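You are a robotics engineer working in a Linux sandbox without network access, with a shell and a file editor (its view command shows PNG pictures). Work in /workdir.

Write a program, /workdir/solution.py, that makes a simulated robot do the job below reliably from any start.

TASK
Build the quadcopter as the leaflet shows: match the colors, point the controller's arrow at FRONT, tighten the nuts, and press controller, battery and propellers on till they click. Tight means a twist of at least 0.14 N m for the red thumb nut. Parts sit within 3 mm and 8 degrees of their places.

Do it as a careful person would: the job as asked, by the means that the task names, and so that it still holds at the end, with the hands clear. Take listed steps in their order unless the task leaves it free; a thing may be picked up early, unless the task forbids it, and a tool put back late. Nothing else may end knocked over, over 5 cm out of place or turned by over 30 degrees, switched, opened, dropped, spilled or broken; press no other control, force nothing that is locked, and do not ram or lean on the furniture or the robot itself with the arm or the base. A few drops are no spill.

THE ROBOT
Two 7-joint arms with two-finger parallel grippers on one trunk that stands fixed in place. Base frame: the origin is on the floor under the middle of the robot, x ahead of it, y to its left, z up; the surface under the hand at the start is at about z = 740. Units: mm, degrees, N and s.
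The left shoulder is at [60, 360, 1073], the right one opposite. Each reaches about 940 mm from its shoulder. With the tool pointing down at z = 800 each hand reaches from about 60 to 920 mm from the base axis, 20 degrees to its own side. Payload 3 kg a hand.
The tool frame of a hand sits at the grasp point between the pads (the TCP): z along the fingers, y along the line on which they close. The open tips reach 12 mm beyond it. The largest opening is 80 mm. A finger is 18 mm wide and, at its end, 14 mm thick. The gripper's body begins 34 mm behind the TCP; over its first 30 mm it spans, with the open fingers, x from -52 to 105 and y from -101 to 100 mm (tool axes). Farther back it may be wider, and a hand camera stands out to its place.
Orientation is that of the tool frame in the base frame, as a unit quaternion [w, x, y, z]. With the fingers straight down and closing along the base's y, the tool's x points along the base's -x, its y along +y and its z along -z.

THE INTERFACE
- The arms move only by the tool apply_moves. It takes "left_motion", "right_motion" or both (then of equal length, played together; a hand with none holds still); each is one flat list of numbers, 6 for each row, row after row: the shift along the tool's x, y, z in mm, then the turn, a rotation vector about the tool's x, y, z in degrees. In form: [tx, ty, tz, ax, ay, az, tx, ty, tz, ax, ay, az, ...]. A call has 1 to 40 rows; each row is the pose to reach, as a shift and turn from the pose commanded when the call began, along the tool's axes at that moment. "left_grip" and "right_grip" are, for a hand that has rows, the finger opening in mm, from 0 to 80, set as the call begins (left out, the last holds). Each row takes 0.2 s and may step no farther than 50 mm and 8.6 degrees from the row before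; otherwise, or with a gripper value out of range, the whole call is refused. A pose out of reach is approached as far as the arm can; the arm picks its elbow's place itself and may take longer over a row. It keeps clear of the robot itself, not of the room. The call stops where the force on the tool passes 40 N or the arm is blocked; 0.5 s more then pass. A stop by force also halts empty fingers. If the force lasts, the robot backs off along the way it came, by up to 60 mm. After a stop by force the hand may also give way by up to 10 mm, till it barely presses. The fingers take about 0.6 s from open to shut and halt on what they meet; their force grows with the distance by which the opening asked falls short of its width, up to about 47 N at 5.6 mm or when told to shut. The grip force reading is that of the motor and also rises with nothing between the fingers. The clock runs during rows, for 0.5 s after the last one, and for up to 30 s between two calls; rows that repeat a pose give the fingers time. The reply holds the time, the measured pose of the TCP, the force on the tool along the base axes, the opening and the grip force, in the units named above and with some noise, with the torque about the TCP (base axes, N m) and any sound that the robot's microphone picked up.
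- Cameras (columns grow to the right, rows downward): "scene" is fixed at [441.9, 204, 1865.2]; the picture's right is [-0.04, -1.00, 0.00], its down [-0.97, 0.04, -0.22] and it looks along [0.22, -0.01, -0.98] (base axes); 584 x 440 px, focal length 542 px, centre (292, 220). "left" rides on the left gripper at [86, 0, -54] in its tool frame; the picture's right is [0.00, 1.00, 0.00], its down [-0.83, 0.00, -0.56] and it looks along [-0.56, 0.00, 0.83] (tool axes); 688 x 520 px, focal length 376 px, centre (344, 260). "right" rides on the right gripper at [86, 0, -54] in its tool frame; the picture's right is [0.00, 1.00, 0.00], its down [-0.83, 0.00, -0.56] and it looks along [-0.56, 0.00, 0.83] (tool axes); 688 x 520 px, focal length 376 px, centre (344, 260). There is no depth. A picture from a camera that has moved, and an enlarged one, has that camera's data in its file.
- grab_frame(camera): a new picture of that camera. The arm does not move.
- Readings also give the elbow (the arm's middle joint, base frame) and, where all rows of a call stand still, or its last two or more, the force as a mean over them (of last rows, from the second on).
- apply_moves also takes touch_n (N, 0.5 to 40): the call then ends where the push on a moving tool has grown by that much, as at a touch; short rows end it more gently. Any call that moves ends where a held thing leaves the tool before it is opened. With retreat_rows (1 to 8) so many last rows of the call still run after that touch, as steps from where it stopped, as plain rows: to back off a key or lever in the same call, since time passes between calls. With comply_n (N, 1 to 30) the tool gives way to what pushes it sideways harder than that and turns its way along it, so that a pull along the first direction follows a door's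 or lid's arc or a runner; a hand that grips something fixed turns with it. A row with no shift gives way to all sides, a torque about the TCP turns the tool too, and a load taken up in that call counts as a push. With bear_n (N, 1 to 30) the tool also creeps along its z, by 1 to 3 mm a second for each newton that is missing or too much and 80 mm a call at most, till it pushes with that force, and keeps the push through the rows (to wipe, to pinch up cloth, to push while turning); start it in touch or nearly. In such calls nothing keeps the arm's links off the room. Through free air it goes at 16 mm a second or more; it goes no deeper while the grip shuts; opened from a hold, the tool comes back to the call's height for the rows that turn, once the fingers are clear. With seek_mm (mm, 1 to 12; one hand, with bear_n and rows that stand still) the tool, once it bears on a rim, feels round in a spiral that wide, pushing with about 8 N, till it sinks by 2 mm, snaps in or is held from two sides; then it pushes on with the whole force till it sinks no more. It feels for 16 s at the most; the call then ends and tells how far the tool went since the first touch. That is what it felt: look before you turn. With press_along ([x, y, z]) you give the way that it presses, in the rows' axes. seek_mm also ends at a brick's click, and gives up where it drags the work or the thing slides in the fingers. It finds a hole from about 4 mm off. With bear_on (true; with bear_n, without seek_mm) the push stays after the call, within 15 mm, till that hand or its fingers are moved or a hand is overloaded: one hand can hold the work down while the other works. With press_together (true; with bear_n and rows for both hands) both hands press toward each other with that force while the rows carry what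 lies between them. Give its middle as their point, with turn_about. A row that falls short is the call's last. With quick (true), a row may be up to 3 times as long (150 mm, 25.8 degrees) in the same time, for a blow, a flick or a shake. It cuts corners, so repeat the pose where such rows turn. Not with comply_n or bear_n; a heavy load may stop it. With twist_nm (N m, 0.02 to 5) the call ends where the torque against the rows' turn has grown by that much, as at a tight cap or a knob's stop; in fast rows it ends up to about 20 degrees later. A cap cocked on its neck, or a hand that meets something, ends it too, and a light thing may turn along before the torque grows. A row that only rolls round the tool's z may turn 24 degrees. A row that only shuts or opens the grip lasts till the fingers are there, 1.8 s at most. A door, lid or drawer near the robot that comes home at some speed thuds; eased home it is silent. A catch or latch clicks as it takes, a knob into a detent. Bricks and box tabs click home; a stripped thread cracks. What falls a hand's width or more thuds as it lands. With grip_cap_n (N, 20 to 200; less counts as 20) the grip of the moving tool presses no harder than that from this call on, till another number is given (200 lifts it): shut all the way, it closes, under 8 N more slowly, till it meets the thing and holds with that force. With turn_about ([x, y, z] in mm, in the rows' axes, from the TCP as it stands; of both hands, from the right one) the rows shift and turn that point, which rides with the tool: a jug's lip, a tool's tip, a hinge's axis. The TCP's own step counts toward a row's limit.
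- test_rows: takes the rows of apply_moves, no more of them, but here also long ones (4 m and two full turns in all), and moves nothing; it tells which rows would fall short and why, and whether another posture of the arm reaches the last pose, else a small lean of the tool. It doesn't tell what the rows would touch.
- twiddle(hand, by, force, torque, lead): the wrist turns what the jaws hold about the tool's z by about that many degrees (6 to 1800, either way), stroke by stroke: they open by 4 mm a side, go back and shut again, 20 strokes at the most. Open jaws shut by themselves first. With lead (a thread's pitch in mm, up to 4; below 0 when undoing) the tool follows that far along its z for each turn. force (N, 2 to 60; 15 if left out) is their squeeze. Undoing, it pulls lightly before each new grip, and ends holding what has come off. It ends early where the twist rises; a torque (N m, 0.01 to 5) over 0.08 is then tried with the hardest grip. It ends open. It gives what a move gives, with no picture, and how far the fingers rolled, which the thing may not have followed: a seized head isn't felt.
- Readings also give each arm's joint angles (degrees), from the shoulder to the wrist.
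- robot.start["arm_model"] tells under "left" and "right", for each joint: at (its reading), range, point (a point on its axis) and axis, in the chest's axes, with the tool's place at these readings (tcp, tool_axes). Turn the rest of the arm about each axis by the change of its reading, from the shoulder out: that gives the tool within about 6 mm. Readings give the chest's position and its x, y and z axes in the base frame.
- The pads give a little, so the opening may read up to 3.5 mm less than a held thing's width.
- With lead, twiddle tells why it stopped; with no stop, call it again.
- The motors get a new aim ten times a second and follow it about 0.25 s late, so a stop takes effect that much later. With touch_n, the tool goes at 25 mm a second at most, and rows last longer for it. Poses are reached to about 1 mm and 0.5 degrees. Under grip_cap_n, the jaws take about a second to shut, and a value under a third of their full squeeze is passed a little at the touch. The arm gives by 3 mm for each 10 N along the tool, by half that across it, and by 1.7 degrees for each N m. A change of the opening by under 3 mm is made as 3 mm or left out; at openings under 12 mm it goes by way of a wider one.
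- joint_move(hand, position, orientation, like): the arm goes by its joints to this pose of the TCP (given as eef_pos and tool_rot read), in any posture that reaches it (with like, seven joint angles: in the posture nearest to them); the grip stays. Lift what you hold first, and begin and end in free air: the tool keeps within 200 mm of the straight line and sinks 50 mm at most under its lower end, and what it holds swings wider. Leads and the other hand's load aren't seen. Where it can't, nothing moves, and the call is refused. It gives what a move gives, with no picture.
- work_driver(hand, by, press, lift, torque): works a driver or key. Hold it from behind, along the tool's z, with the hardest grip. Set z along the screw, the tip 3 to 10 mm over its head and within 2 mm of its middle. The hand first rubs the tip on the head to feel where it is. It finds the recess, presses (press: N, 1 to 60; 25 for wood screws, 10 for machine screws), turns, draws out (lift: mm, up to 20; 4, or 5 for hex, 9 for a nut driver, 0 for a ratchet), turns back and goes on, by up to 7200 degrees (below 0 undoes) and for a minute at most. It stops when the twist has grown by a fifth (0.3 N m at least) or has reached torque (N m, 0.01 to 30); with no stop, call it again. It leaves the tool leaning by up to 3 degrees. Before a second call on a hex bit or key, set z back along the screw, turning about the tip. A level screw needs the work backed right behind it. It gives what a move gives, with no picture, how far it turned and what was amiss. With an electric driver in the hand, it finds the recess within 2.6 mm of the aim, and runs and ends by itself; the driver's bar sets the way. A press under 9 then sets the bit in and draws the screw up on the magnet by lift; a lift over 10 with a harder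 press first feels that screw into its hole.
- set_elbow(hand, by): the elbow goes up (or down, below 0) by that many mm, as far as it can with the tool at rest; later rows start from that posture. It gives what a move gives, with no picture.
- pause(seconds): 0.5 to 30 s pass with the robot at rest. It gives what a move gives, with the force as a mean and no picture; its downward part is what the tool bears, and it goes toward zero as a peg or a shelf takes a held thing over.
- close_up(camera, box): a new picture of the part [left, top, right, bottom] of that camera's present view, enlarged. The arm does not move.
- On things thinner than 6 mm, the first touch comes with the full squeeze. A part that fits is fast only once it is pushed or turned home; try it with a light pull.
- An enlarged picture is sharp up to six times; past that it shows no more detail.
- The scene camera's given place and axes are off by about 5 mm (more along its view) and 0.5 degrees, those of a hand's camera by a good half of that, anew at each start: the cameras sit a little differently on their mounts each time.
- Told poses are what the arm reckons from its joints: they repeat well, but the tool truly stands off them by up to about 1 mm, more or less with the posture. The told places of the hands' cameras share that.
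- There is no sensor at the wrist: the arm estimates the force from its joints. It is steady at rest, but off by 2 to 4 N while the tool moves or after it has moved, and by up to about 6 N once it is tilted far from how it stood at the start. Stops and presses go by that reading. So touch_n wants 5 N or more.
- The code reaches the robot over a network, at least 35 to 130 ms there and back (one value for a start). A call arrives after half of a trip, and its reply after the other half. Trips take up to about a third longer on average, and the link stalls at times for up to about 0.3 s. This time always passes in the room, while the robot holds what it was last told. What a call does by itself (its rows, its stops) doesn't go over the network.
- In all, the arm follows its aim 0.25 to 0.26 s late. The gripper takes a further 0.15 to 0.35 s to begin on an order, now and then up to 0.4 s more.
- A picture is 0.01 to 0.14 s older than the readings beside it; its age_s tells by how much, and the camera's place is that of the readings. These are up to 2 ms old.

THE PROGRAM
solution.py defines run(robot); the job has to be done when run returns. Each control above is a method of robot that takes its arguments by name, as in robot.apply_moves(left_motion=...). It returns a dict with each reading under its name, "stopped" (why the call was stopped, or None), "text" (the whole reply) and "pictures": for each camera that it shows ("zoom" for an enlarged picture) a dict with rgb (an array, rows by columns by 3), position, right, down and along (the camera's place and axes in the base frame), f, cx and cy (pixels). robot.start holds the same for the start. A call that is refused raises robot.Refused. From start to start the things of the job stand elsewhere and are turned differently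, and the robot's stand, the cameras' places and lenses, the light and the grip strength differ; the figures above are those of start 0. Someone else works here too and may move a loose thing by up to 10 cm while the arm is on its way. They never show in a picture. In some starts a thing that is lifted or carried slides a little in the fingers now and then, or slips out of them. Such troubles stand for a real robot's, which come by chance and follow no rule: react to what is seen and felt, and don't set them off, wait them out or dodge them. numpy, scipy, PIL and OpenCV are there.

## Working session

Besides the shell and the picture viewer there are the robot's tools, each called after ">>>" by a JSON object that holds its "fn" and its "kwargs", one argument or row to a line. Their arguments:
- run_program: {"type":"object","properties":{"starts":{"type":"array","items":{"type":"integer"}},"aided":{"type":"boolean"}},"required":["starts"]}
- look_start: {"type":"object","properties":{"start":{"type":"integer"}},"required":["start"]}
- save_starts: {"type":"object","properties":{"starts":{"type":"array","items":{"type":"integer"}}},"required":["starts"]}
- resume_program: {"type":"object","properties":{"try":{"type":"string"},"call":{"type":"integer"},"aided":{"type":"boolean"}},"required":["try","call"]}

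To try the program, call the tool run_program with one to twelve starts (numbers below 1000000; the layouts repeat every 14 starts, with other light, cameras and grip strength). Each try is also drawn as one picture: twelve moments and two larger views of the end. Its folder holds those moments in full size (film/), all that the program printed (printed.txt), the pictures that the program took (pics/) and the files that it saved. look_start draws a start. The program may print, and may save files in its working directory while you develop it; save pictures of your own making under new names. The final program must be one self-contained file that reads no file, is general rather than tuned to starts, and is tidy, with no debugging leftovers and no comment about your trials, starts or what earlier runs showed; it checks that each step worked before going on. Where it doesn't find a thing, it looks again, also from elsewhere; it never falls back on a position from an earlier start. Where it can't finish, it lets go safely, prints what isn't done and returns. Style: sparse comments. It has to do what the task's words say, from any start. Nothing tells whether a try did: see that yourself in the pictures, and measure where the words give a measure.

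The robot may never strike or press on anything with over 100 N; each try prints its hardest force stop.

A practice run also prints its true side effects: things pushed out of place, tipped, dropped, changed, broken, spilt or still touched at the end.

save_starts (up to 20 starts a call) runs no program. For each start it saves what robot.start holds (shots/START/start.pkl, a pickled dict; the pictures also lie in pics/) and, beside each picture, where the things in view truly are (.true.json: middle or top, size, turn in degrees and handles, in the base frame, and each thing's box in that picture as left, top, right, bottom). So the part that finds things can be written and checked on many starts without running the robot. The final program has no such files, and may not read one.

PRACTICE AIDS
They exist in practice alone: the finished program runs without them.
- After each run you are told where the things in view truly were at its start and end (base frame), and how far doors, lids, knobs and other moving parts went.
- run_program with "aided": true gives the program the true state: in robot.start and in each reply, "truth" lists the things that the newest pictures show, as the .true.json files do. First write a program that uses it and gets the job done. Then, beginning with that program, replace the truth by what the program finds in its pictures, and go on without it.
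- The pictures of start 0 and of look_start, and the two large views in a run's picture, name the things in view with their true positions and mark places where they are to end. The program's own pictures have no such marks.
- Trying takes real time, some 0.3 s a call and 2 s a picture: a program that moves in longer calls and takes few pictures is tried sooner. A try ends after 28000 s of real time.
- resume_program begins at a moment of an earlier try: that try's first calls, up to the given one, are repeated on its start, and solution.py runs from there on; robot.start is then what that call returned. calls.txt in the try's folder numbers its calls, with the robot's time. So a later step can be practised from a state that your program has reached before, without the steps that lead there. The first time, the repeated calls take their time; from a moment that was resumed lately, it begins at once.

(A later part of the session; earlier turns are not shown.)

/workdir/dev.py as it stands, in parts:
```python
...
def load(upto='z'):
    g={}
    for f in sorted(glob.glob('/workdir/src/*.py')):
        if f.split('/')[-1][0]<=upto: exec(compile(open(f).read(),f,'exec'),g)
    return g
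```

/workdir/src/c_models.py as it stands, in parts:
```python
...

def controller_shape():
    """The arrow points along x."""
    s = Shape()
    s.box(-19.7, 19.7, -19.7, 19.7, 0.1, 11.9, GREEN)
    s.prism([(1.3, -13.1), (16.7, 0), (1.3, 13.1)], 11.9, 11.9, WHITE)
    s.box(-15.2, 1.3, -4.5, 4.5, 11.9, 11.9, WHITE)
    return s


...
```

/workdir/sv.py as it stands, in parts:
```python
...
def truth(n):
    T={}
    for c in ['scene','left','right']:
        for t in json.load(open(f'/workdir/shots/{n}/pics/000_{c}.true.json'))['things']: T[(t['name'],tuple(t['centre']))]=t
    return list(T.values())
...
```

```bash
cd /workdir; cat src/e_detect.py src/f_robot.py
```

```text
def find_mount(views, width):
    """The camera's pose in the tool frame, from views of its own fingers."""
    for view in views:
        view.T, view.blockers = NOMINAL_MOUNT, []
    fingers = Body(finger_lines(width), np.eye(4))
    freedom = Freedom([3, 3, 6, 0.25, 0.25, 0.25], [(view, NOMINAL_MOUNT) for view in views])
    for reach in (12, 3):
        contours = fit([fingers], views, [freedom], reach=reach)
    return views[0].T, agreement(contours)


def find_tint(views):
    """Gains that turn the commonest pale colour, the table's, into grey."""
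    rgb = np.concatenate([cv2.blur(view.rgb, (3, 3))[::3, ::3].reshape(-1, 3) for view in views])
    rgb = rgb[rgb.min(1) > 60]
    chroma = np.log(rgb[:, 1:2] / rgb)
    middle = np.zeros(3)
    for radius in (0.3, 0.2, 0.1, 0.06, 0.04):
        middle = np.median(chroma[np.abs(chroma - middle).max(1) < radius], axis=0)
    return np.exp(middle)


def loosen(body, shift, lean, yaw=None, rise=None):
    """The freedom of a body about its middle, in base axes."""
    return Freedom([shift, shift, shift if rise is None else rise, lean, lean, lean if yaw is None else yaw],
                   [(body, pose(body.middle))])


def nearest(views, P, count=3):
    """Views from different places that show a point largest."""
    shown = [v for v in views if v.pick(~v.blocked, P)]
    shown.sort(key=lambda v: np.linalg.norm(P - v.eye) ** 2 / v.f * (3 - 2 * v.inside(v.project(P), 40)))
    return [v for i, v in enumerate(shown) if all(np.linalg.norm(v.eye - w.eye) > 10 for w in shown[:i])][:count]


class Finder:
    """Finds parts as patches of their colours in several views, leaving out what is known already."""

    def __init__(self, views, table, known):
        self.views, self.table, self.known = views, table, []
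        self.taken = {view: view.blocked.copy() for view in views}
        self.rng = np.random.default_rng(0)
        for body in known:
            self.accept(body)

    def accept(self, body):
        self.known.append(body)
        for view in self.views:
            self.taken[view] |= view.cover([(body.shape, body.T)], 2)

    def seeds(self, kind):
        """Views with the pixels of patches that may be such a part, the nearest first."""
        area = np.sum(kind.shape.skin[2] == kind.colour) * 10
        least, most = {DECK: (1000, 20000), SPACER: (40, 800)}.get(kind, (0.04 * area, 1.5 * area))
        seeds = []
        for view in self.views:
            mask = (view.map(kind.colour) > 0.5) & ~self.taken[view]
            if kind.colour == METAL:
                mask = cv2.morphologyEx(mask.astype(np.uint8), cv2.MORPH_OPEN, view.square(4.5))
            labels, _ = ndimage.label(mask)
            for i, box in enumerate(ndimage.find_objects(labels)):
                uv = np.argwhere(labels[box] == i + 1)[:, ::-1] + [box[1].start, box[0].start]
                P = view.ground(uv.mean(0), self.table.z + 15)
                far = np.linalg.norm(P - view.eye) / view.f
                compact = np.ptp(uv, axis=0).max() * far < 2 * np.ptp(kind.shape.corners, axis=0).max()
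                if least < len(uv) * far ** 2 < most and compact and self.table.depth(P) > (0 if kind is SPACER else -40):
                    seeds.append((far * (2 - view.inside(uv, 3).all()), view, uv, P))
        return [seed[1:] for seed in sorted(seeds, key=lambda seed: seed[0])]

    def gain(self, view, colour):
        like = view.map(colour) if colour == METAL else cv2.dilate(view.map(colour), view.square(1.5))
        return cv2.GaussianBlur(np.where(self.taken[view], -0.05, like - 0.4).astype(np.float32), (0, 0), 1)

    def scorer(self, shape, views):
        """A function that tells how much of the right colours poses cover."""
        P, normal, colour = (a[:220] for a in shape.skin)
        colour = np.where(np.isin(colour, (BLACK, GREY, HOLE)), METAL, colour)
        colours, layer = np.unique(colour, return_inverse=True)
        gains = [np.array([self.gain(view, c) for c in colours]) for view in views]

        def score(R, t):
            points, normals, total = P @ R.transpose(0, 2, 1) + t[:, None], normal @ R.transpose(0, 2, 1), 0
            for view, gain in zip(views, gains):
                uv = view.project(points)
                i = np.clip(np.rint(uv), 0, view.size - 1).astype(int)
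                facing = np.maximum((normals * unit(view.eye - t)[:, None]).sum(-1), 0)
                total += (gain[layer, i[..., 1], i[..., 0]] * facing * view.inside(uv)).mean(1) / len(views)
            low = points[..., 2].min(1) - self.table.z
            return total - 0.003 * np.maximum(-2 - low, 0) - 0.0003 * np.maximum(low - 12, 0)
        return score

    def guesses(self, kind, view, uv, views):
        """The best poses of different attitudes for a patch."""
        rng, score, n = self.rng, self.scorer(kind.shape, views), 1500
        rest = rng.integers(len(kind.rests), size=n)
        R = Rotation.from_rotvec(rng.uniform(0, 2 * np.pi, (n, 1)) * Z).as_matrix() @ np.array(kind.rests)[rest]
        P, _, colour = kind.shape.skin
        P = P[(colour == kind.colour) | (kind.colour == METAL)]
        anchor = np.where(rng.random((n, 1)) < 0.5, P[rng.integers(len(P), size=n)], P.mean(0))
        pixel = np.where(np.all(anchor == P.mean(0), 1)[:, None], uv.mean(0), uv[rng.integers(len(uv), size=n)])
        anchor = np.einsum("nij,nj->ni", R, anchor)
        z = self.table.z + rng.choice([0, 8, 24], n, p=[0.45, 0.45, 0.1]) - (R[:, 2] @ kind.shape.corners.T).min(1)
        t = view.ground(pixel, (z + anchor[:, 2])[:, None]) - anchor
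        first, found = score(R, t), []
        stride = min(5, np.ptp(kind.shape.corners, axis=0).max() / 6)
        for _ in range(8):
            k = first.argmax()
            group = np.flatnonzero(alike(kind, R, R[k]) & ((rest == 0) == (rest[k] == 0)) & (first > -1))
            if not len(group):
                break
            top = group[np.argsort(-first[group])[:8]]
            first[group] = -1
            Rk, tk, lean = R[top], t[top], np.radians(kind.wobble) * (rest[k] > 0)
            for spread in (1, 0.8, 0.6, 0.4, 0.3, 0.2):
                i = rng.integers(len(Rk), size=100)
                spin = Rotation.from_rotvec(rng.normal(size=(100, 3)) * spread * [lean, lean, 0.15]).as_matrix()
                arm = Rk[i] @ P.mean(0)
                shift = rng.normal(size=(100, 3)) * spread * stride + arm - np.einsum("nij,nj->ni", spin, arm)
                Rk, tk = np.r_[Rk, spin @ Rk[i]], np.r_[tk, tk[i] + shift]
                value = score(Rk, tk)
                top = np.argsort(-value)[:8]
                Rk, tk = Rk[top], tk[top]
            found.append((value.max(), pose(tk[0], Rk[0])))
        best = max(value for value, _ in found)
        if DEBUG: print('  ', kind.name, [(round(tilt(T)), round(float(v), 3)) for v, T in found])
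        return [T for value, T in found if value > max(0.015, 0.6 * best)]

    def near(self, body):
        return [b for b in self.known if np.linalg.norm(b.middle - body.middle) < 130]

    def find(self, kind, count):
        found, doubtful, tried = [], [], []
        for view, uv, P in self.seeds(kind):
            if len(found) == count:
                break
            if self.taken[view][uv[:, 1], uv[:, 0]].mean() > 0.5 or sum(np.linalg.norm(P - Q) < 12 for Q in tried) > 1:
                continue
            tried.append(P)
            views = nearest(self.views, P)
            bodies = [Body(kind.shape, T, kind) for T in (self.guesses(kind, view, uv, views) if views else [])]
            if bodies:
                best = max(bodies, key=lambda b: refine(b, views, self.near(b), self.table))
                best = best_turn(best, views, self.near(best), self.table)
                if DEBUG: print('   ', kind.name, best.middle.round(), [(round(tilt(b.T)), round(float(b.quality), 2)) for b in bodies + [best]])
                (found if best.quality > SURE[kind is SPACER] else doubtful).append(best)
                if best in found:
                    self.accept(best)
        for body in sorted(doubtful, key=lambda b: -b.quality):
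            apart = not any(b.shape.encloses(apply(inverse(b.T), body.cloud[::4]), 1).mean() > 0.15 for b in self.near(body))
            if len(found) < count and body.quality > LIKELY[kind is SPACER] and apart:
                found.append(body)
                self.accept(body)
        return found


def alike(kind, R, R0):
    """Whether orientations are much the same for this kind of part."""
    up, ahead = R[:, :, 2] @ R0[:, 2], R[:, :, 0] @ R0[:, 0]
    up, ahead = np.abs(up) if kind is SPACER else up, np.abs(ahead) if kind.period == 180 else ahead
    return (up > 0.85) & ((ahead > 0.85) | (kind.period < 90))


def best_turn(body, views, others, table):
    """Square parts look much alike after quarter turns: the turn that fits best."""
    choices = [(body.shape, a) for a in {CONTROLLER: (90, 180, 270), DECK: (90,), PLATE: (180,)}.get(body.kind, ())]
    if body.kind is PLATE:
        mirrored = plate_shape(*body.shape.patches[::-1])
        choices += [(mirrored, 90), (mirrored, 270)]
    twins = [Body(shape, body.T @ flat(yaw=a), body.kind) for shape, a in choices]
    for twin in twins:
        refine(twin, views, others, table, 3)
    return max([body] + twins, key=lambda b: b.quality + 0.2 * colour_match(b, views, others, [WHITE]))


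SURE, LIKELY = (0.62, 0.72), (0.42, 0.55)


def refine(body, views, others, table, reach=6.0):
    """Fits a loose part as it rests on the table or a board, and rates the fit."""
    upright, resting = tilt(body.T) < 0.5, False
    places = [view.T for view in views]
    for share in (1, 0.35):
        shift, lean = share * reach / 2, share * reach * 1.3
        if share < 1:
            gap = table.gap(body)
            sight = unit(np.mean([view.eye for view in views], axis=0) - body.middle)
            resting = abs(gap) < 5 + 5 * upright
            body.T = shifted(body.T, -gap * resting * sight / max(sight[2], 0.5))
        freedoms = [loosen(body, shift, 0.05 if upright else lean * body.kind.wobble / 6, lean, 0.4 if resting else shift)]
        freedoms += [Freedom([0.5, 0.5, 0, 0, 0, 0], [(view, view.T)]) for view in views[1:] if share < 1]
        contours = fit([body], views, freedoms, others, max(reach * share, 2.1))
    match = colour_match(body, views, others, [METAL] if body.kind is SPACER else range(ORANGE, BLACK))
    for view, T in zip(views, places):
        view.T = T
    body.quality = agreement(contours) * np.sqrt(match) + 0.05 * upright - 0.05 * (not resting)
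    return body.quality


def colour_match(body, views, others, colours):
    """The share of a body's visible coloured surface that shows its colour."""
    P, normal, colour = (a[np.isin(body.shape.skin[2], colours)][:400] for a in body.shape.skin)
    P, normal = apply(body.T, P), normal @ body.T[:3, :3].T
    scene, match, total = [(b.shape, b.T) for b in [body] + others], 1e-6, 1e-6
    for view in views:
        rays, span = unit(P - view.eye), np.linalg.norm(P - view.eye, axis=1)
        seen = view.inside(view.project(P)) & (cast(view.eye, rays, scene + view.blockers)[0] > span - 0.5)
        weight = seen * np.maximum(-(rays * normal).sum(1), 0)
        for c in set(colour[seen]):
            match += view.pick(view.map(c), P) @ (weight * (colour == c))
            total += weight[colour == c].sum()
    return match / total


class Table:
    """The table's outline, the boards on it and the heights of whatever else stands there."""

    CELL, ORIGIN, CELLS = 3.0, np.array([400.0, -840.0]), (260, 600)

    def __init__(self, views, z):
        self.z = z
        self.xy = (self.ORIGIN + self.CELL * grid(*map(np.arange, self.CELLS))).reshape(*self.CELLS, 2)
        bare, wood = self.votes(views, TABLE, 0) > 0.4, self.votes(views, WOOD, 8) > 0.5
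        labels, _ = ndimage.label(ndimage.binary_opening(bare, np.ones((5, 5))))
        sizes = np.bincount(labels.ravel())
        hull = cv2.convexHull(np.argwhere((labels > 0) & (sizes[labels] > 4000))[:, ::-1].astype(np.int32))
        top = cv2.fillConvexPoly(np.zeros(self.CELLS, np.uint8), hull, 1) > 0
        self.inset = (ndimage.distance_transform_edt(top) - ndimage.distance_transform_edt(~top)) * self.CELL
        self.boards = []
        labels, _ = ndimage.label(ndimage.binary_closing(ndimage.binary_opening(wood & top, np.ones((3, 3))), np.ones((9, 9))))
        for i in np.flatnonzero(np.bincount(labels.ravel())[1:] > 3000) + 1:
            centre, _, yaw = cv2.minAreaRect(self.xy[labels == i].astype(np.float32))
            self.boards.append(self.board(views, flat(*centre, z, wrap(yaw, 90))))
        self.clutter = np.zeros((0, 3))

    def votes(self, views, colour, height):
        P = np.dstack([self.xy, np.full(self.CELLS, self.z + height)])
        seen = sum(v.pick(~v.blocked, P) * 1.0 for v in views)
        return sum(v.pick(v.map(colour) * ~v.blocked, P) for v in views) / np.maximum(seen, 1)

    @staticmethod
    def board(views, T):
        board = Body(board_shape(True), T)
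        views = nearest(views, T[:3, 3])
        for reach in (8, 3):
            contours = fit([board], views, [loosen(board, reach / 2, 0.1, reach / 4, 0.5)], reach=reach)
        rail = np.concatenate([c.agree[c.P[:, 2] > T[2, 3] + 28] for c in contours])
        if DEBUG: print('board', board.T[:3, 3].round(1), agreement(contours), rail.mean())
        board.shape = board_shape(rail.mean() > 0.65)
        return board

    def calibrate(self, views):
        """Finds the table's height and the cameras' small turns on their mounts from the boards' edges."""
        hands = {view.hand: Freedom([0.3] * 6, [(v, v.tool) for v in views if v.hand is view.hand]) for view in views}
        level = Freedom([0, 0, 3, 0, 0, 0], [(board, np.eye(4)) for board in self.boards])
        for reach in (5, 2) * bool(self.boards):
            fit(self.boards, views, [level, *hands.values()] + [loosen(b, 2, 0.02, 0.5, 0.1) for b in self.boards], reach=reach)
            self.z = np.mean([board.T[2, 3] for board in self.boards])
        for hand, freedom in hands.items():
            hand.mount = twist(freedom.total) @ hand.mount

    def floor(self, P, grow=0.0):
        """The height of the table or the board under points."""
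        height = np.full(P.shape[:-1], self.z)
        for board in self.boards:
            height[np.abs(apply(inverse(board.T), P)[..., :2]).max(-1) < 129.4 + grow] = self.z + 8
        return height

    def gap(self, body):
        """How far a body floats over the table and the boards."""
        P = body.cloud
        return min((P[:, 2] - self.floor(P, -2)).min(), (P[:, 2] - self.floor(P, 2)).min(), key=abs)

    def cell(self, P):
        i = np.clip(np.rint((P[..., :2] - self.ORIGIN) / self.CELL), 0, np.subtract(self.CELLS, 1)).astype(int)
        return i[..., 0], i[..., 1]

    def depth(self, P):
        """How far points lie inside the table's outline."""
        return self.inset[self.cell(P)]
DEBUG=0
DOWN = np.diag([-1.0, 1, -1])


class Trouble(Exception):
    pass


def across(v, axis):
    return unit(v - (v * axis).sum(-1, keepdims=True) * axis)


def between(a, b):
    return np.degrees(np.arccos(np.clip((a * b).sum(-1), -1, 1)))


def leaning(R):
    """Splits a tool's orientation into the lean of its fingers, as a rotation vector, and a yaw."""
    lean = unit(np.cross(-Z, R[:, 2])) * np.radians(between(-Z, R[:, 2]))
    return lean, heading(Rotation.from_rotvec(-lean).apply(-R[:, 0]))


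def sweep(A, B, long_way=False, step=45.0):
    """Poses from A to B, each within a row's limits of the one before."""
    (lean0, yaw0), (lean1, yaw1) = leaning(A[:3, :3]), leaning(B[:3, :3])
    spin = wrap(yaw1 - yaw0)
    spin -= 360 * np.sign(spin) * long_way
    n = int(max(distance(A, B) / step, (abs(spin) + np.degrees(np.linalg.norm(lean1 - lean0))) / (step / 5.7))) + 1
    s = np.arange(1, n + 1)[:, None] / n
    T = np.tile(np.eye(4), (n, 1, 1))
    T[:, :3, 3] = A[:3, 3] + s * (B[:3, 3] - A[:3, 3])
    T[:, :3, :3] = (Rotation.from_rotvec(lean0 + s * (lean1 - lean0))
                    * Rotation.from_rotvec(np.radians(yaw0 + s * spin) * Z)).as_matrix() @ DOWN
    return T


class Hand:
    def __init__(self, name, robot):
        start = robot.start
        self.name, self.robot, self.side = name, robot, 1 if name == "left" else -1
        self.shoulder = np.add(start["chest position"], start["arm_model"][name]["point"][0])
        self.lens = start["pictures"][name]
        self.mount, self.tint = NOMINAL_MOUNT, np.ones(3)
        self.other, self.load, self.hold, self.reply = None, None, None, start
        self.read(start)

    def read(self, reply):
        w, *xyz = reply[self.name + "_tool_rot"]
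        self.T = pose(reply[self.name + "_eef_pos"], Rotation.from_quat([*xyz, w]).as_matrix())
        self.width, self.force = reply[self.name + "_width"], np.array(reply[self.name + "_force"])
        if self.load:
            self.load.T = self.T @ self.hold

    def call(self, control, **arguments):
        try:
            self.reply = getattr(self.robot, control)(**arguments)
        except self.robot.Refused as refusal:
            raise Trouble(f"{control} was refused: {refusal}") from refusal
        self.read(self.reply)
        self.other.read(self.reply)
        return self.reply

    def margin(self, T):
        """How far tool poses lie within the arm's reach with the elbow up, in mm or degrees; below 0 is outside."""
        z, flange = T[..., :3, 2], T[..., :3, 3] - 207 * T[..., :3, 2] - self.shoulder
        out = across(flange - 300 * Z, z)
        for _ in range(4):
            wrist = flange - 88 * out
            span = np.linalg.norm(wrist, axis=-1, keepdims=True)
            line = wrist / span
            below = across(-Z, line)
            dip = np.arccos(np.clip((span ** 2 + 392.8 ** 2 - 326.6 ** 2) / (2 * span * 392.8), -1, 1)) + np.radians(12.1)
            forearm = line * np.cos(dip) + below * np.sin(dip)
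            out = across(forearm, z)
        roll = between(unit(np.cross(forearm, z)), np.cross(line, below))
        x = T[..., :3, 0]
        spin = self.side * np.degrees(np.arctan2((np.cross(out, x) * z).sum(-1), -(out * x).sum(-1)))
        return np.min([703 - span[..., 0], span[..., 0] - 260, between(forearm, z) - 12, 125 - roll,
                       152 - np.abs(wrap(spin + 45))], axis=0)

    def route(self, start, goals, step=45.0):
        """Poses through the goals, each leg turning the way that the wrist allows."""
        legs = []
        for goal in goals:
            short, long = sweep(start, goal, False, step), sweep(start, goal, True, step)
            stuck = self.margin(short).min() < -9 and self.margin(long).min() > self.margin(short).min() + 2
            legs.append(long if stuck else short)
            start = goal
        return np.concatenate(legs)

    def rows(self, poses):
        back = inverse(self.T)
        return {self.name + "_motion": [float(v) for T in poses for v in untwist(back @ T)]}

    def play(self, poses, grip=None, **options):
        if grip is not None:
            options[self.name + "_grip"] = float(np.clip(grip, 0, 80))
        return self.call("apply_moves", **self.rows(poses), **options)["stopped"]

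    def move(self, *goals, grip=None, step=45.0):
        """Moves through free air."""
        poses = list(self.route(self.T, goals, step)) + [goals[-1]]
        while poses:
            n = next((i for i, T in enumerate(poses[:40]) if angle(self.T, T) > 170), 40)
            stopped = self.play(poses[:n], grip)
            if stopped:
                raise Trouble(f"the {self.name} hand was stopped: {stopped}")
            poses, grip = poses[n:], None
        if distance(self.T, goals[-1]) > 4 or angle(self.T, goals[-1]) > 2.5:
            raise Trouble(f"the {self.name} hand fell short")

    def rest(self, seconds=0.5):
        self.call("pause", seconds=seconds)

    def look(self, target=None, span=0):
        """A view from the hand's camera; with a target, enlarged to about span mm from top to bottom."""
        T = self.T @ self.mount
        size = np.array(self.lens["rgb"].shape[1::-1])
        share = 1.0
        if target is not None:
            c = apply(inverse(T), target)
            share = max(span * self.lens["f"] / c[2] / size[1], 1 / 6)
        if share > 0.85:
            picture = self.robot.grab_frame(camera=self.name)["pictures"][self.name]
        else:
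            half = size * share / 2
            middle = np.clip(c[:2] / c[2] * self.lens["f"] + [self.lens["cx"], self.lens["cy"]], half, size - half)
            box = [int(v) for v in np.r_[middle - half, middle + half]]
            picture = self.robot.close_up(camera=self.name, box=box)["pictures"]["zoom"]
        blockers = [(gripper_shape(hand.width), hand.T) for hand in (self, self.other)]
        view = View(picture, T, self.tint, blockers)
        view.hand, view.tool = self, self.T
        return view

    def viewpoints(self, eye, target):
        """Tool poses that put the camera at eye, looking at target, for all turns about the line of sight."""
        along = unit(np.subtract(target, eye))
        right = across(Y + 0.01 * X + 0.02 * Z, along)
        R = np.c_[right, np.cross(along, right), along]
        return np.array([pose(eye, R @ turn(Z, a)) @ inverse(self.mount) for a in range(0, 360, 15)])
```

```bash
cd /workdir; cat x/survey.py sv.py t13.py t14.py dev.py build.py mont.py; cat tab.py; ls runs | tail -30; cat shots/0/pics/*scene*.true.json | head -80
```

```text
import pickle
def run(robot):
    L,R=Hand('left',robot),Hand('right',robot); L.other,R.other=R,L
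    log=[]
    def keep(tag,h,pic): log.append(dict(tag=tag,hand=h.name,pic=pic,T=h.T.copy(),width=h.width,otherT=h.other.T.copy(),otherw=h.other.width,q=h.reply[h.name+'_joint angles']))
    def zoom(tag,h,box): keep(tag,h,robot.close_up(camera=h.name,box=box)['pictures']['zoom'])
    for h in (L,R): keep('start',h,robot.start['pictures'][h.name])
    R.move(pose((480,-430,1080),DOWN))
    for h,ys in((L,(80,300,520)),(R,(-500,-290,-80))):
        for y in ys:
            c=h.viewpoints((735,y,1150),(715,y,740))
            k=np.argmax([T[0,0]+0.002*min(h.margin(T),30) for T in c])
            try: h.move(c[k])
            except Trouble as e: print(e,h.reply['text'])
            h.rest()
            r=robot.grab_frame(camera=h.name)
            keep('survey',h,r['pictures'][h.name])
            zoom('survey2',h,[157,100,531,382])
        zoom('fingers',h,[0,260,344,520]); zoom('fingers',h,[344,260,688,520])
    if robot.start['left_eef_pos'][0]==482.7: print(r.keys(),[l['q'] for l in log])
    pickle.dump(log,open('log.pkl','wb'))
import pickle,glob,json,cv2,numpy as np
def log(n): return pickle.load(open(glob.glob(f'/workdir/runs/00[78]_start{n}/log.pkl')[0],'rb'))
def truth(n):
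    T={}
    for c in ['scene','left','right']:
        for t in json.load(open(f'/workdir/shots/{n}/pics/000_{c}.true.json'))['things']: T[(t['name'],tuple(t['centre']))]=t
    return list(T.values())
def bgr(p): return np.ascontiguousarray(np.clip(p,0,255).astype(np.uint8)[...,::-1])
def views(g,n,tags=('survey',),verbose=False):
    L=log(n); out=[]
    for h in('left','right'):
        mk=lambda l,T,t: g['View'](l['pic'],T,t,[(g['gripper_shape'](l['width']),l['T']),(g['gripper_shape'](l['otherw']),l['otherT'])])
        M=[l for l in L if l['hand']==h]
        tint=g['find_tint']([mk(l,np.eye(4),1) for l in M if l['tag']=='survey'])
        mount,q=g['find_mount']([mk(l,np.eye(4),tint) for l in M if l['tag']=='fingers'],80.)
        if verbose: print(n,h,tint.round(2),g['untwist'](g['inverse'](g['NOMINAL_MOUNT'])@mount).round(2),round(q,2))
        H=type('H',(),{})(); H.mount=mount
        for l in M:
            if l['tag'] in tags:
                v=mk(l,l['T']@mount,tint); v.hand,v.tool,v.tag=H,l['T'],l['tag']; out.append(v)
    return out

def setup(g,n):
    V=views(g,n,('survey','survey2','start')); tb=g['Table']([v for v in V if v.tag=='survey'],740.)
    tb.calibrate([v for v in V if v.tag!='survey2'])
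    for v in V: v.T=v.tool@v.hand.mount
    return [v for v in V if v.tag!='start'],tb
import dev,sv,time,sys,pickle
g=dev.load();globals().update(g)
from mont import mont
g['DEBUG']=int(sys.argv[1])
def draw(v,bodies):
    im=sv.bgr(v.rgb*0.9)
    for b in bodies:
        c=Contour(b,v,bodies,1)
        for u in c.uv if c.count else []: im[int(round(u[1])),int(round(u[0]))]=(255,0,255)
    return im
a=[]
for n in map(int,sys.argv[2:]):
    t0=time.time();V,tb=sv.setup(g,n); F=Finder(V,tb,[]); T=sv.truth(n); out=[]
    for k in KINDS:
        f=F.find(k,k.count)
        s=''
        for b in f:
            t=min(T,key=lambda t:np.linalg.norm(t['centre']-b.middle)); e=np.linalg.norm(t['centre']-b.middle)
            s+=f" {b.quality:.2f}/"+(f"{e:.0f}/{tilt(b.T)-t['tilt']:.0f}" if e<15 else f"?{tilt(b.T):.0f}")
        out.append(k.name[:8]+s+(' MISSING' if len(f)<k.count else ''))
    print(n,round(time.time()-t0),' | '.join(out),flush=True)
    a+=[draw(V[i],F.known+tb.boards) for i in (2,8)]
mont(a,'v/a.png',2,1.3)
import dev,sv,time,sys,pickle
g=dev.load();globals().update(g)
from mont import mont
def crop(v,P,bodies,r=70,k=5,img=None):
    s=v.f/np.linalg.norm(P-v.eye); c=np.rint(v.project(P)).astype(int); r=int(r*s); k=400/(2*r)
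    im=sv.bgr(v.rgb*0.9) if img is None else img
    im=cv2.copyMakeBorder(im,300,300,300,300,0)[c[1]-r+300:c[1]+r+300,c[0]-r+300:c[0]+r+300]
    im=cv2.resize(im,(400,400),interpolation=cv2.INTER_CUBIC)
    for b in bodies:
        C=Contour(b,v,bodies,1)
        for u in C.uv if C.count else []: cv2.circle(im,tuple(np.rint((u-c+r+.5)*k).astype(int).tolist()),1,(255,0,255),-1)
    return im
if __name__=='__main__':
  a=[]
  for n,c,P in((9,BLUE,(777,-456,755)),(11,BLUE,(842,-385,755)),(7,ORANGE,(790,-409,755))):
    V=sv.views(g,n,('survey','survey2')); tb=Table(V[::2],740.); P=np.array(P,float); vs=nearest(V,P,3)
    best=None
    for yaw in range(0,360,10):
        b=Body(PROPELLERS[c].shape,pose((0,0,0),turn(Z,yaw)@turn(X,90)),PROPELLERS[c]); b.T=shifted(b.T,P-b.middle)
        refine(b,vs,[],740.,10)
        if best is None or b.quality>best.quality: best=b
    refine(best,vs,[],740.,4)
    print(best.quality,best.middle,tilt(best.T),colour_match(best,vs,[]))
    a+=[crop(v,best.middle,[best],60) for v in vs]+[crop(vs[0],best.middle,[],60,img=sv.bgr(np.dstack([vs[0].map(c)*255]*3)))]
  V=sv.views(g,9); tb=Table(V,740.);F=Finder(V,tb,[]);P=np.array([876,438,746.])
  for v in V[1:3]: a+=[crop(v,P,[],40),crop(v,P,[],40,img=sv.bgr(np.dstack([F.specks(v)*255]*3)))]
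  mont(a,'v/a.png',4,1)
import glob,pickle,json,sys,time
def load(upto='z'):
    g={}
    for f in sorted(glob.glob('/workdir/src/*.py')):
        if f.split('/')[-1][0]<=upto: exec(compile(open(f).read(),f,'exec'),g)
    return g
"""python3 build.py [extra.py ...]: concatenates src (+ extras) into solution.py"""
import glob,sys
parts=[open(f).read().strip('\n') for f in sorted(glob.glob('/workdir/src/*.py'))+sys.argv[1:]]
open('/workdir/solution.py','w').write('\n\n\n'.join(parts)+'\n')
import sys,cv2,numpy as np
def mont(files,out,cols=3,scale=1.0):
    ims=[cv2.imread(f) if isinstance(f,str) else f for f in files]
    ims=[cv2.resize(i,None,fx=scale,fy=scale,interpolation=cv2.INTER_AREA if scale<1 else cv2.INTER_CUBIC) for i in ims]
    h=max(i.shape[0] for i in ims);w=max(i.shape[1] for i in ims)
    rows=(len(ims)+cols-1)//cols
    M=np.zeros((rows*h,cols*w,3),np.uint8)
    for k,i in enumerate(ims):
        r,c=divmod(k,cols);M[r*h:r*h+i.shape[0],c*w:c*w+i.shape[1]]=i
    cv2.imwrite(out,M)
if __name__=='__main__':
    mont(sys.argv[4:],sys.argv[1],int(sys.argv[2]),float(sys.argv[3]))
import json,sys,pickle
for s in sys.argv[1:]:
    T={}
    for c in ['scene','left','right']:
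        for t in json.load(open(f'shots/{s}/pics/000_{c}.true.json'))['things']:
            T[(t['name'],tuple(t['centre']))]=t
    d=pickle.load(open(f'shots/{s}/start.pkl','rb'))
    print('==',s,d['left_eef_pos'],d['right_eef_pos'],d['chest position'],d['arm_model']['left']['point'][0],d['pictures']['scene']['position'])
    for k in sorted(T):
        t=T[k]
        print('  ',t['name'][:22].ljust(22),[int(x) for x in t['centre']],int(t['yaw']),t['tilt'],[int(x) for x in t['foot_top_z']], {a:b for a,b in t.items() if a not in('name','centre','yaw','tilt','foot_top_z','box','size')} or '', t['size'] if s=='1' else '')
002_start1
003_start8
004_start0
005_start0
006_start1
006_start12
006_start5
007_start0
007_start1
007_start2
007_start3
007_start4
007_start5
007_start6
008_start10
008_start11
008_start12
008_start13
008_start7
008_start8
008_start9
{"time_s": 0.0, "things": [{"name": "quadcopter belly plate", "centre": [681.0, 82.0, 773.0], "size": [88.0, 88.0, 65.0], "yaw": -47.0, "tilt": 0, "foot_top_z": [740.0, 805.0], "box": [317, 195, 371, 250]}, {"name": "orange motor arm", "centre": [667.0, 586.0, 763.0], "size": [115.0, 32.0, 59.0], "yaw": 41.0, "tilt": 9, "foot_top_z": [725.0, 801.0], "box": [78, 217, 124, 263]}, {"name": "deck spacer", "centre": [677.0, 394.0, 758.0], "size": [13.0, 13.0, 20.0], "yaw": 132.0, "tilt": 0, "foot_top_z": [748.0, 768.0], "box": [191, 227, 199, 235]}, {"name": "blue motor arm", "centre": [768.0, 464.0, 777.0], "size": [115.0, 32.0, 59.0], "yaw": 0.0, "tilt": 0, "foot_top_z": [748.0, 807.0], "box": [151, 160, 168, 216]}, {"name": "deck spacer", "centre": [818.0, 499.0, 758.0], "size": [13.0, 13.0, 20.0], "yaw": -89.0, "tilt": 0, "foot_top_z": [748.0, 768.0], "box": [141, 165, 149, 174]}, {"name": "orange motor arm", "centre": [825.0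, 306.0, 758.0], "size": [115.0, 32.0, 59.0], "yaw": 83.0, "tilt": 97, "foot_top_z": [730.0, 786.0], "box": [208, 147, 262, 173]}, {"name": "deck spacer", "centre": [678.0, 449.0, 758.0], "size": [13.0, 13.0, 20.0], "yaw": -27.0, "tilt": 0, "foot_top_z": [748.0, 768.0], "box": [164, 228, 172, 236]}, {"name": "blue motor arm", "centre": [768.0, 406.0, 777.0], "size": [115.0, 32.0, 59.0], "yaw": 0.0, "tilt": 0, "foot_top_z": [748.0, 807.0], "box": [179, 159, 195, 215]}, {"name": "deck spacer", "centre": [611.0, 441.0, 758.0], "size": [13.0, 13.0, 20.0], "yaw": 149.0, "tilt": 0, "foot_top_z": [748.0, 768.0], "box": [168, 260, 176, 268]}, {"name": "battery deck", "centre": [643.0, -93.0, 754.0], "size": [84.0, 84.0, 12.0], "yaw": -109.0, "tilt": 0, "foot_top_z": [748.0, 760.0], "box": [404, 214, 452, 262]}, {"name": "orange propeller", "centre": [762.0, -155.0, 757.0], "size": [102.0, 14.0, 18.0], "yaw": -2.0, "tilt": 0, "foot_top_z": [748.0, 766.0], "box": [447, 159, 456, 205]}, {"name": "red thumb nut", "centre": [655.0, -241.0, 758.0], "size": [22.0, 22.0, 20.0], "yaw": -92.0, "tilt": 0, "foot_top_z": [748.0, 768.0], "box": [493, 222, 505, 233]}, {"name": "blue propeller", "centre": [764.0, -97.0, 757.0], "size": [102.0, 14.0, 18.0], "yaw": -2.0, "tilt": 0, "foot_top_z": [748.0, 766.0], "box": [421, 159, 428, 205]}, {"name": "red thumb nut", "centre": [653.0, -291.0, 758.0], "size": [22.0, 22.0, 20.0], "yaw": -92.0, "tilt": 0, "foot_top_z": [748.0, 768.0], "box": [517, 222, 525, 233]}, {"name": "orange propeller", "centre": [760.0, -213.0, 757.0], "size": [102.0, 14.0, 18.0], "yaw": -2.0, "tilt": 0, "foot_top_z": [748.0, 766.0], "box": [474, 159, 483, 205]}, {"name": "red thumb nut", "centre": [601.0, -239.0, 758.0], "size": [22.0, 22.0, 20.0], "yaw": -92.0, "tilt": 0, "foot_top_z":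 [748.0, 768.0]}]}
```

View /workdir/start0/pics/000_scene.png

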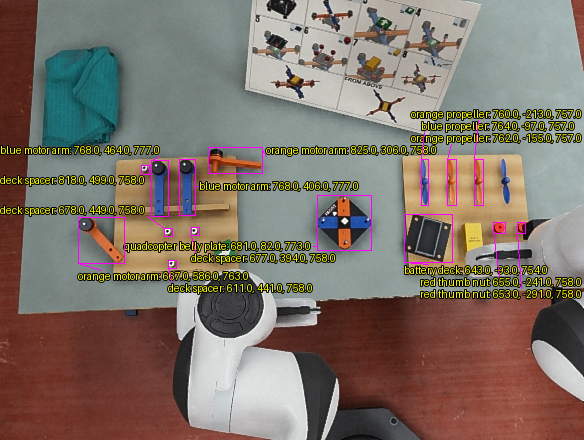

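```bash
cd /workdir; export OMP_NUM_THREADS=1 OPENBLAS_NUM_THREADS=1; (python3 t13.py 0 0 1 2 3 4 5 6 > o1.txt 2>&1 &) ; (python3 t13.py 0 7 8 9 10 11 12 13 > o2.txt 2>&1 &); python3 - <<'E'
import sv,pickle
for n in range(14):
    T=sv.truth(n)
    d=pickle.load(open(f'shots/{n}/start.pkl','rb'))
    s=f"{n} sh{[round(x) for x in d['chest position']]}+{[round(x) for x in d['arm_model']['left']['point'][0]]} "
    for t in sorted(T,key=lambda t:t['name']):
        if 'plate' in t['name'] or 'arm' in t['name'] or t['tilt']>3:
            s+=f"| {t['name'].split()[-1][:3]} {int(t['centre'][0])},{int(t['centre'][1])},{int(t['centre'][2])} y{int(t['yaw'])} t{t['tilt']}"
    print(s)
E
```

```text
0 sh[0, 0, 1073]+[60, 360, 0] | arm 768,464,777 y0 t0| arm 768,406,777 y0 t0| arm 667,586,763 y41 t9| arm 825,306,758 y83 t97| pla 681,82,773 y-47 t0
1 sh[0, 0, 1073]+[60, 360, 0] | arm 768,314,777 y0 t0| arm 768,256,777 y0 t0| arm 750,407,775 y27 t8| arm 731,153,764 y28 t19| pla 661,19,773 y-63 t0
2 sh[0, 0, 1073]+[60, 360, 0] | arm 818,464,777 y0 t0| arm 818,406,777 y0 t0| arm 805,635,760 y-64 t14| arm 857,333,763 y-1 t9| pla 800,131,773 y-79 t0
3 sh[0, 0, 1073]+[60, 360, 0] | arm 768,414,777 y0 t0| arm 768,356,777 y0 t0| arm 827,509,763 y99 t9| arm 854,268,760 y-127 t14| pla 746,103,773 y-179 t0
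4 sh[0, 0, 1073]+[60, 360, 0] | arm 638,357,768 y178 t14| arm 579,518,758 y-73 t98| arm 761,465,777 y-2 t0| arm 867,343,760 y109 t14| pla 694,144,773 y141 t0
5 sh[0, 0, 1073]+[60, 360, 0] | arm 771,308,777 y-1 t0| arm 770,250,777 y-1 t0| arm 772,366,777 y-1 t0| arm 739,155,768 y0 t14| pla 694,-29,773 y-175 t0
6 sh[0, 0, 1073]+[60, 360, 0] | arm 774,600,758 y-99 t97| arm 768,406,777 y0 t0| arm 716,574,775 y108 t7| arm 750,224,753 y165 t97| pla 713,95,773 y4 t0
7 sh[0, 0, 1073]+[60, 360, 0] | arm 776,258,777 y-3 t0| arm 806,185,766 y174 t16| arm 778,316,777 y-3 t0| arm 806,30,753 y-1 t97| pro 790,-409,755 y14 t90| pla 664,-97,773 y-139 t0
8 sh[0, 0, 1073]+[60, 360, 0] | arm 877,563,763 y101 t9| arm 805,450,777 y5 t0| arm 723,588,760 y166 t14| arm 847,259,760 y146 t14| pla 818,161,773 y-92 t0
9 sh[0, 0, 1073]+[60, 360, 0] | arm 818,314,777 y0 t0| arm 690,400,768 y176 t14| spa 876,438,746 y-1 t90| arm 867,373,764 y-175 t19| arm 921,180,753 y-82 t90| pla 732,44,773 y5 t0
10 sh[0, 0, 1073]+[60, 360, 0] | arm 789,263,777 y78 t0| arm 630,223,759 y-13 t71| arm 741,419,763 y69 t9| arm 800,99,753 y21 t97| pla 745,-13,773 y-58 t0
11 sh[0, 0, 1073]+[60, 360, 0] | arm 856,373,766 y-167 t17| arm 818,306,777 y0 t0| arm 828,499,758 y-99 t97| arm 815,147,760 y98 t14| pla 736,9,773 y-72 t0
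12 sh[0, 0, 1073]+[60, 360, 0] | arm 767,364,777 y0 t0| arm 767,306,777 y0 t0| arm 767,483,758 y-99 t97| arm 692,214,758 y-64 t96| pla 708,-30,773 y119 t0
13 sh[0, 0, 1073]+[60, 360, 0] | arm 738,560,760 y-7 t14| arm 768,356,777 y0 t0| arm 815,457,768 y-87 t14| arm 840,233,756 y77 t125| pla 747,77,773 y-87 t0
```

```bash
cd /workdir; python3 mont.py v/a.png 4 0.8 $(for n in 0 1 2 3 4 5 6 7 8 9 10 11 12 13; do echo shots/$n/pics/000_scene.png; done)
```

```text
(no output)
```

View /workdir/v/a.png

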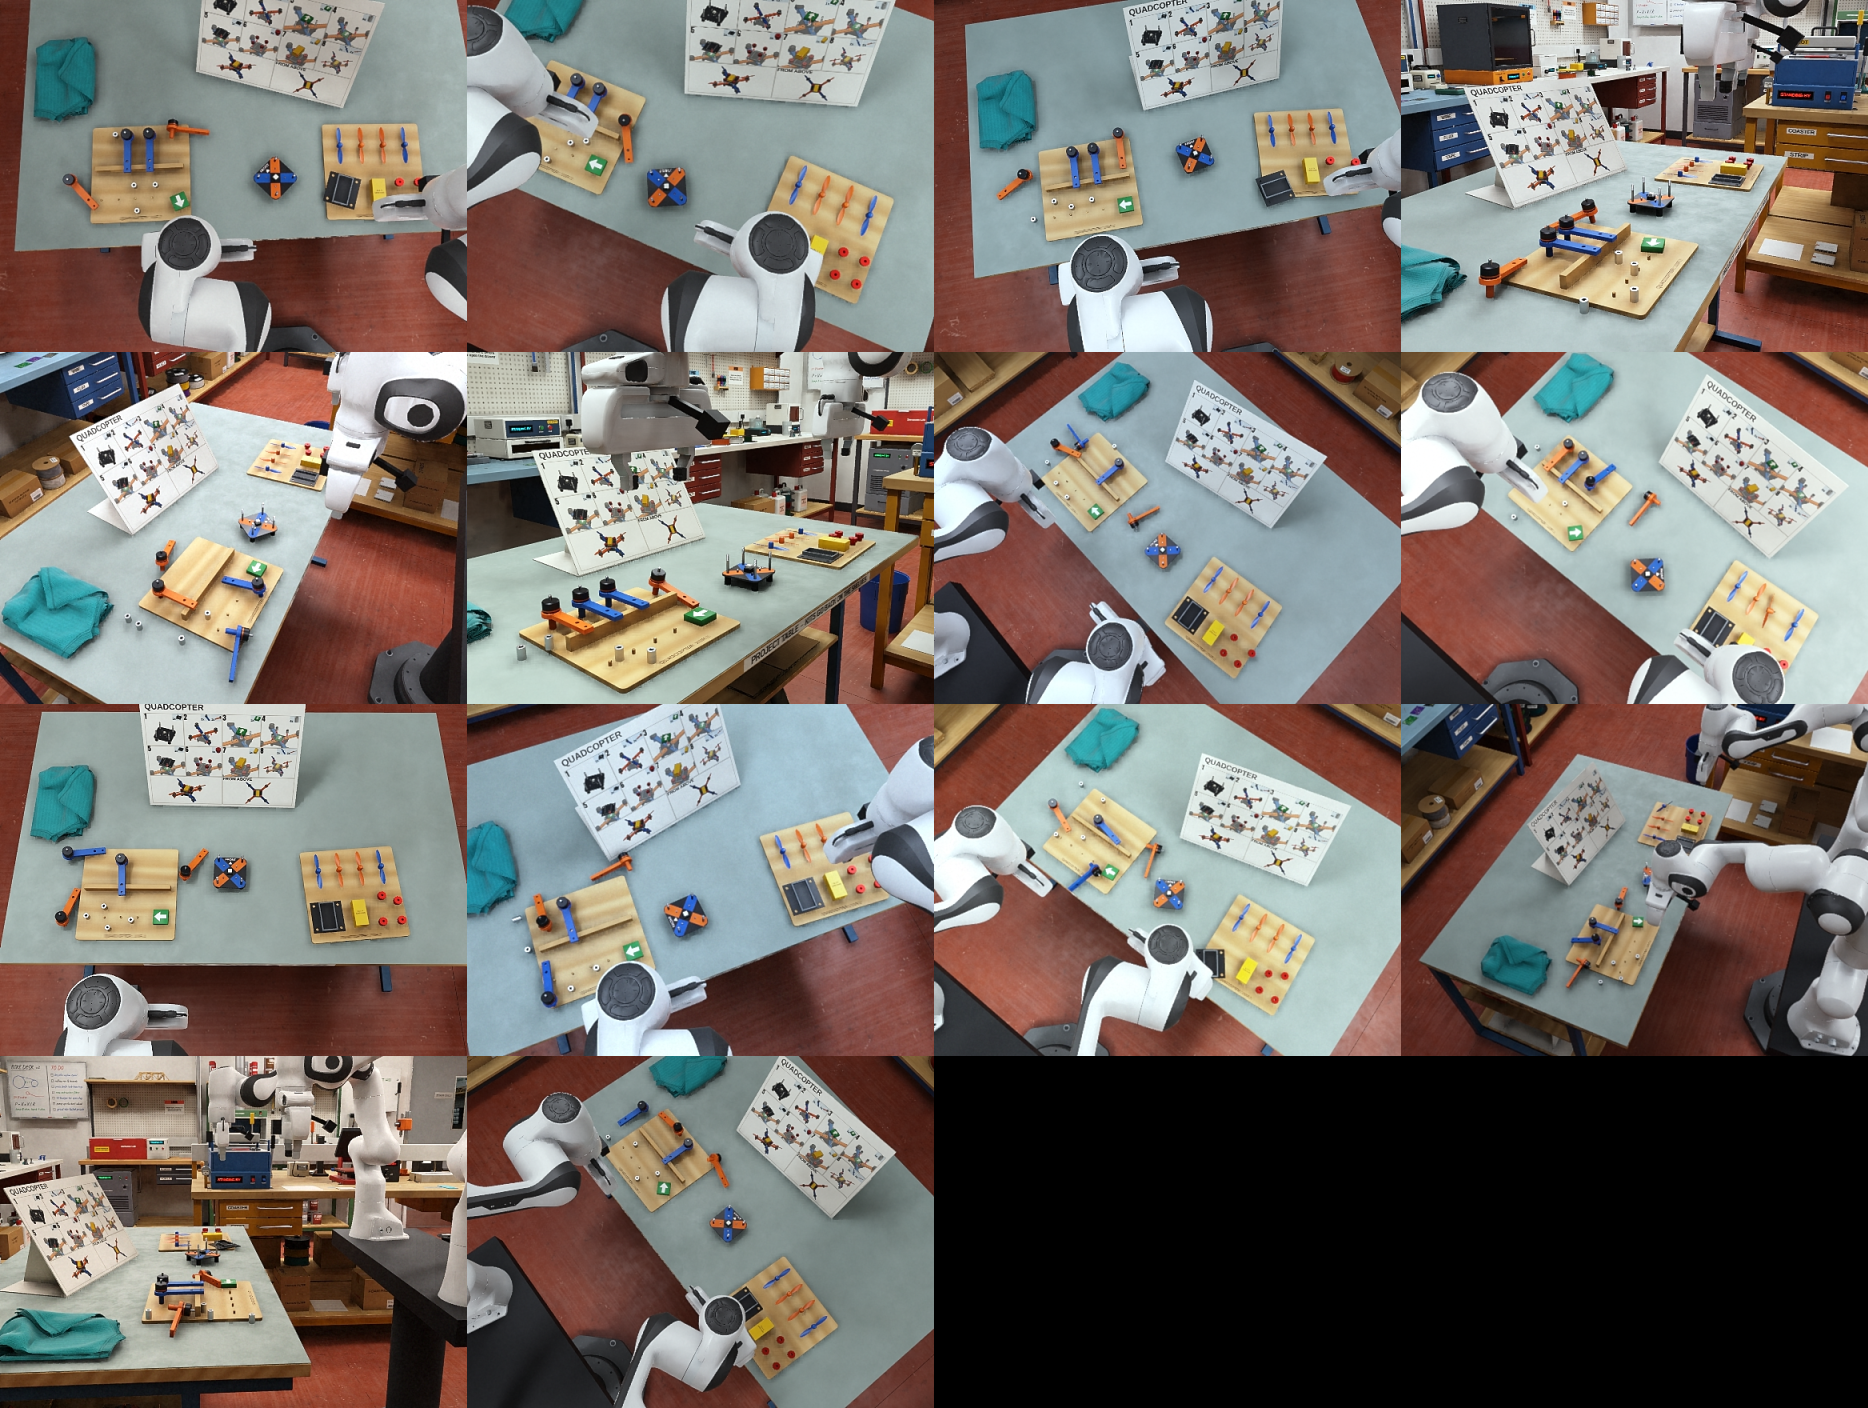

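```bash
cd /workdir; sleep 200; cat o1.txt o2.txt | sed 's/ propelle//g; s/controll/ctl/; s/orange /o/g; s/blue /b/g'; pgrep -f t13.py
```

```text
0 38 plate 0.91/1/0 | barm 0.76/1/0 0.78/1/0 | oa 0.80/1/0 0.74/1/0 | ctl 0.94/?0 | battery 0.92/?0 | nut 0.74/2/0 0.84/2/0 0.77/1/0 0.73/?0 | bpro 0.90/?0 0.93/1/0 | op 0.94/1/0 0.92/1/0 | deck 0.92/1/0 | spacer 1.01/1/0 0.89/1/0 0.82/1/0 0.99/1/0
1 27 plate 0.91/1/0 | barm 0.83/1/0 0.78/1/0 | oa 0.66/1/0 0.71/1/-1 | ctl 0.88/?0 | battery 0.94/?0 | nut 0.73/1/0 0.75/1/0 0.72/?0 0.70/1/0 | bpro 0.87/2/0 0.92/?0 | op 0.81/1/0 0.82/1/0 | deck 0.88/1/0 | spacer 0.95/1/0 0.96/1/0 0.89/1/0 0.98/1/0
2 34 plate 0.86/1/0 | barm 0.76/1/0 0.75/1/0 | oa 0.71/1/0 0.77/1/1 | ctl 0.88/?0 | battery 0.98/?0 | nut 0.77/1/0 0.77/1/0 0.79/?0 0.77/2/0 | bpro 0.91/?0 0.91/1/0 | op 0.92/1/0 0.88/2/0 | deck 0.91/1/0 | spacer 0.99/0/0 0.94/0/0 0.98/1/0 0.94/1/0
3 46 plate 0.87/1/0 | barm 0.79/1/0 0.74/1/0 | oa 0.65/1/0 0.58/1/0 | ctl 0.89/?0 | battery 0.96/?0 | nut 0.81/1/0 0.86/1/0 0.87/1/0 0.90/?0 | bpro 0.88/?0 0.88/1/0 | op 0.71/1/0 0.74/2/0 | deck 0.92/0/0 | spacer 0.94/1/0 0.94/1/0 0.91/1/0 0.92/1/0
4 36 plate 0.87/2/0 | barm 0.80/3/1 0.78/3/-0 | oa 0.67/2/0 0.63/2/0 | ctl 0.89/?0 | battery 0.97/?0 | nut 0.87/1/0 0.88/1/0 0.85/1/0 0.88/?0 | bpro 0.85/?0 0.85/2/0 | op 0.76/2/0 0.74/2/0 | deck 0.93/1/0 | spacer 0.95/3/0 0.97/2/0 0.93/2/0 0.94/2/0
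5 47 plate 0.87/1/0 | barm 0.79/1/0 0.68/1/0 | oa 0.66/2/0 0.51/1/0 | ctl 0.82/?0 | battery 0.93/?0 | nut 0.72/1/0 0.73/1/0 0.74/?0 0.74/1/0 | bpro 0.87/2/0 0.88/?0 | op 0.69/1/0 0.72/1/0 | deck 0.90/1/0 | spacer 0.99/2/0 0.95/2/0 0.93/2/0 0.93/1/0
6 47 plate 0.81/1/0 | barm 0.76/1/-2 0.66/1/0 | oa 0.70/1/-1 0.48/6/-7 | ctl 0.77/?0 | battery 0.96/?0 | nut 0.78/1/0 0.79/1/0 0.81/?0 0.79/1/0 | bpro 0.89/2/0 0.86/?0 | op 0.75/2/0 0.75/2/0 | deck 0.86/1/0 | spacer 0.86/1/0 0.90/1/0 0.88/1/0 0.95/1/0
7 49 plate 0.87/1/0 | barm 0.75/1/0 0.73/1/0 | oa 0.69/0/0 0.71/1/1 | ctl 0.83/?0 | battery 0.93/?0 | nut 0.75/1/0 0.84/1/0 0.81/?0 0.83/1/0 | bpro 0.79/?0 0.76/2/0 | op 0.78/1/-1 0.60/1/0 | deck 0.91/1/0 | spacer 0.93/1/0 0.92/1/0 0.98/1/0 0.76/1/0
8 47 plate 0.81/0/0 | barm 0.76/1/0 0.69/1/1 | oa 0.67/1/1 0.60/1/1 | ctl 0.83/?0 | battery 1.02/?0 | nut 0.71/2/0 0.76/?0 0.80/1/0 0.61/2/0 | bpro 0.91/1/0 0.86/?0 | op 0.82/2/0 0.82/1/0 | deck 0.84/1/0 | spacer 0.96/0/0 0.96/0/0 0.99/0/0 0.96/1/0
9 55 plate 0.86/3/0 | barm 0.80/3/0 0.75/2/1 | oa 0.68/3/0 0.71/4/-1 | ctl 0.79/?0 | battery 0.97/?0 | nut 0.83/1/0 0.75/1/0 0.80/?0 0.87/1/0 | bpro 0.91/1/0 0.62/?88 | op 0.77/1/0 0.81/1/0 | deck 0.97/0/0 | spacer 1.00/3/0 0.96/3/0 0.87/3/0 0.72/5/2
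10 42 plate 0.88/1/0 | barm 0.78/1/0 0.74/1/1 | oa 0.65/1/1 0.72/1/-0 | ctl 0.91/?0 | battery 0.88/?0 | nut 0.74/0/0 0.80/?0 0.76/1/0 0.79/1/0 | bpro 0.89/1/0 0.89/?0 | op 0.70/1/0 0.69/1/0 | deck 0.89/0/0 | spacer 0.98/0/0 0.90/1/0 0.97/0/0 0.98/1/0
11 54 plate 0.85/0/0 | barm 0.75/1/0 0.70/1/0 | oa 0.71/0/1 0.61/1/1 | ctl 0.88/?0 | battery 0.94/?0 | nut 0.87/1/0 0.89/1/0 0.81/1/0 0.87/?0 | bpro 0.88/1/0 0.60/?89 | op 0.83/1/0 0.77/1/0 | deck 0.91/1/0 | spacer 0.95/1/0 0.92/1/0 0.90/1/0 0.91/1/0
12 43 plate 0.91/0/0 | barm 0.80/0/0 0.77/0/0 | oa 0.83/2/-1 MISSING | ctl 0.79/?0 | battery 0.88/?0 | nut 0.87/1/0 0.85/1/0 0.84/1/0 0.86/?0 | bpro 0.92/?0 0.91/1/0 | op 0.79/1/0 0.83/1/0 | deck 0.90/1/0 | spacer 0.86/1/0 0.97/1/0 0.86/0/0 0.91/0/0
13 45 plate 0.83/1/0 | barm 0.84/1/0 0.76/1/0 | oa 0.81/1/-1 0.61/1/0 | ctl 0.85/?0 | battery 0.95/?0 | nut 0.88/0/0 0.86/1/0 0.94/?0 0.48/4/50 | bpro 0.93/?0 0.92/1/0 | op 0.88/1/0 0.86/1/0 | deck 0.95/1/0 | spacer 0.93/1/0 0.95/1/0 0.97/1/0 0.96/1/0
```

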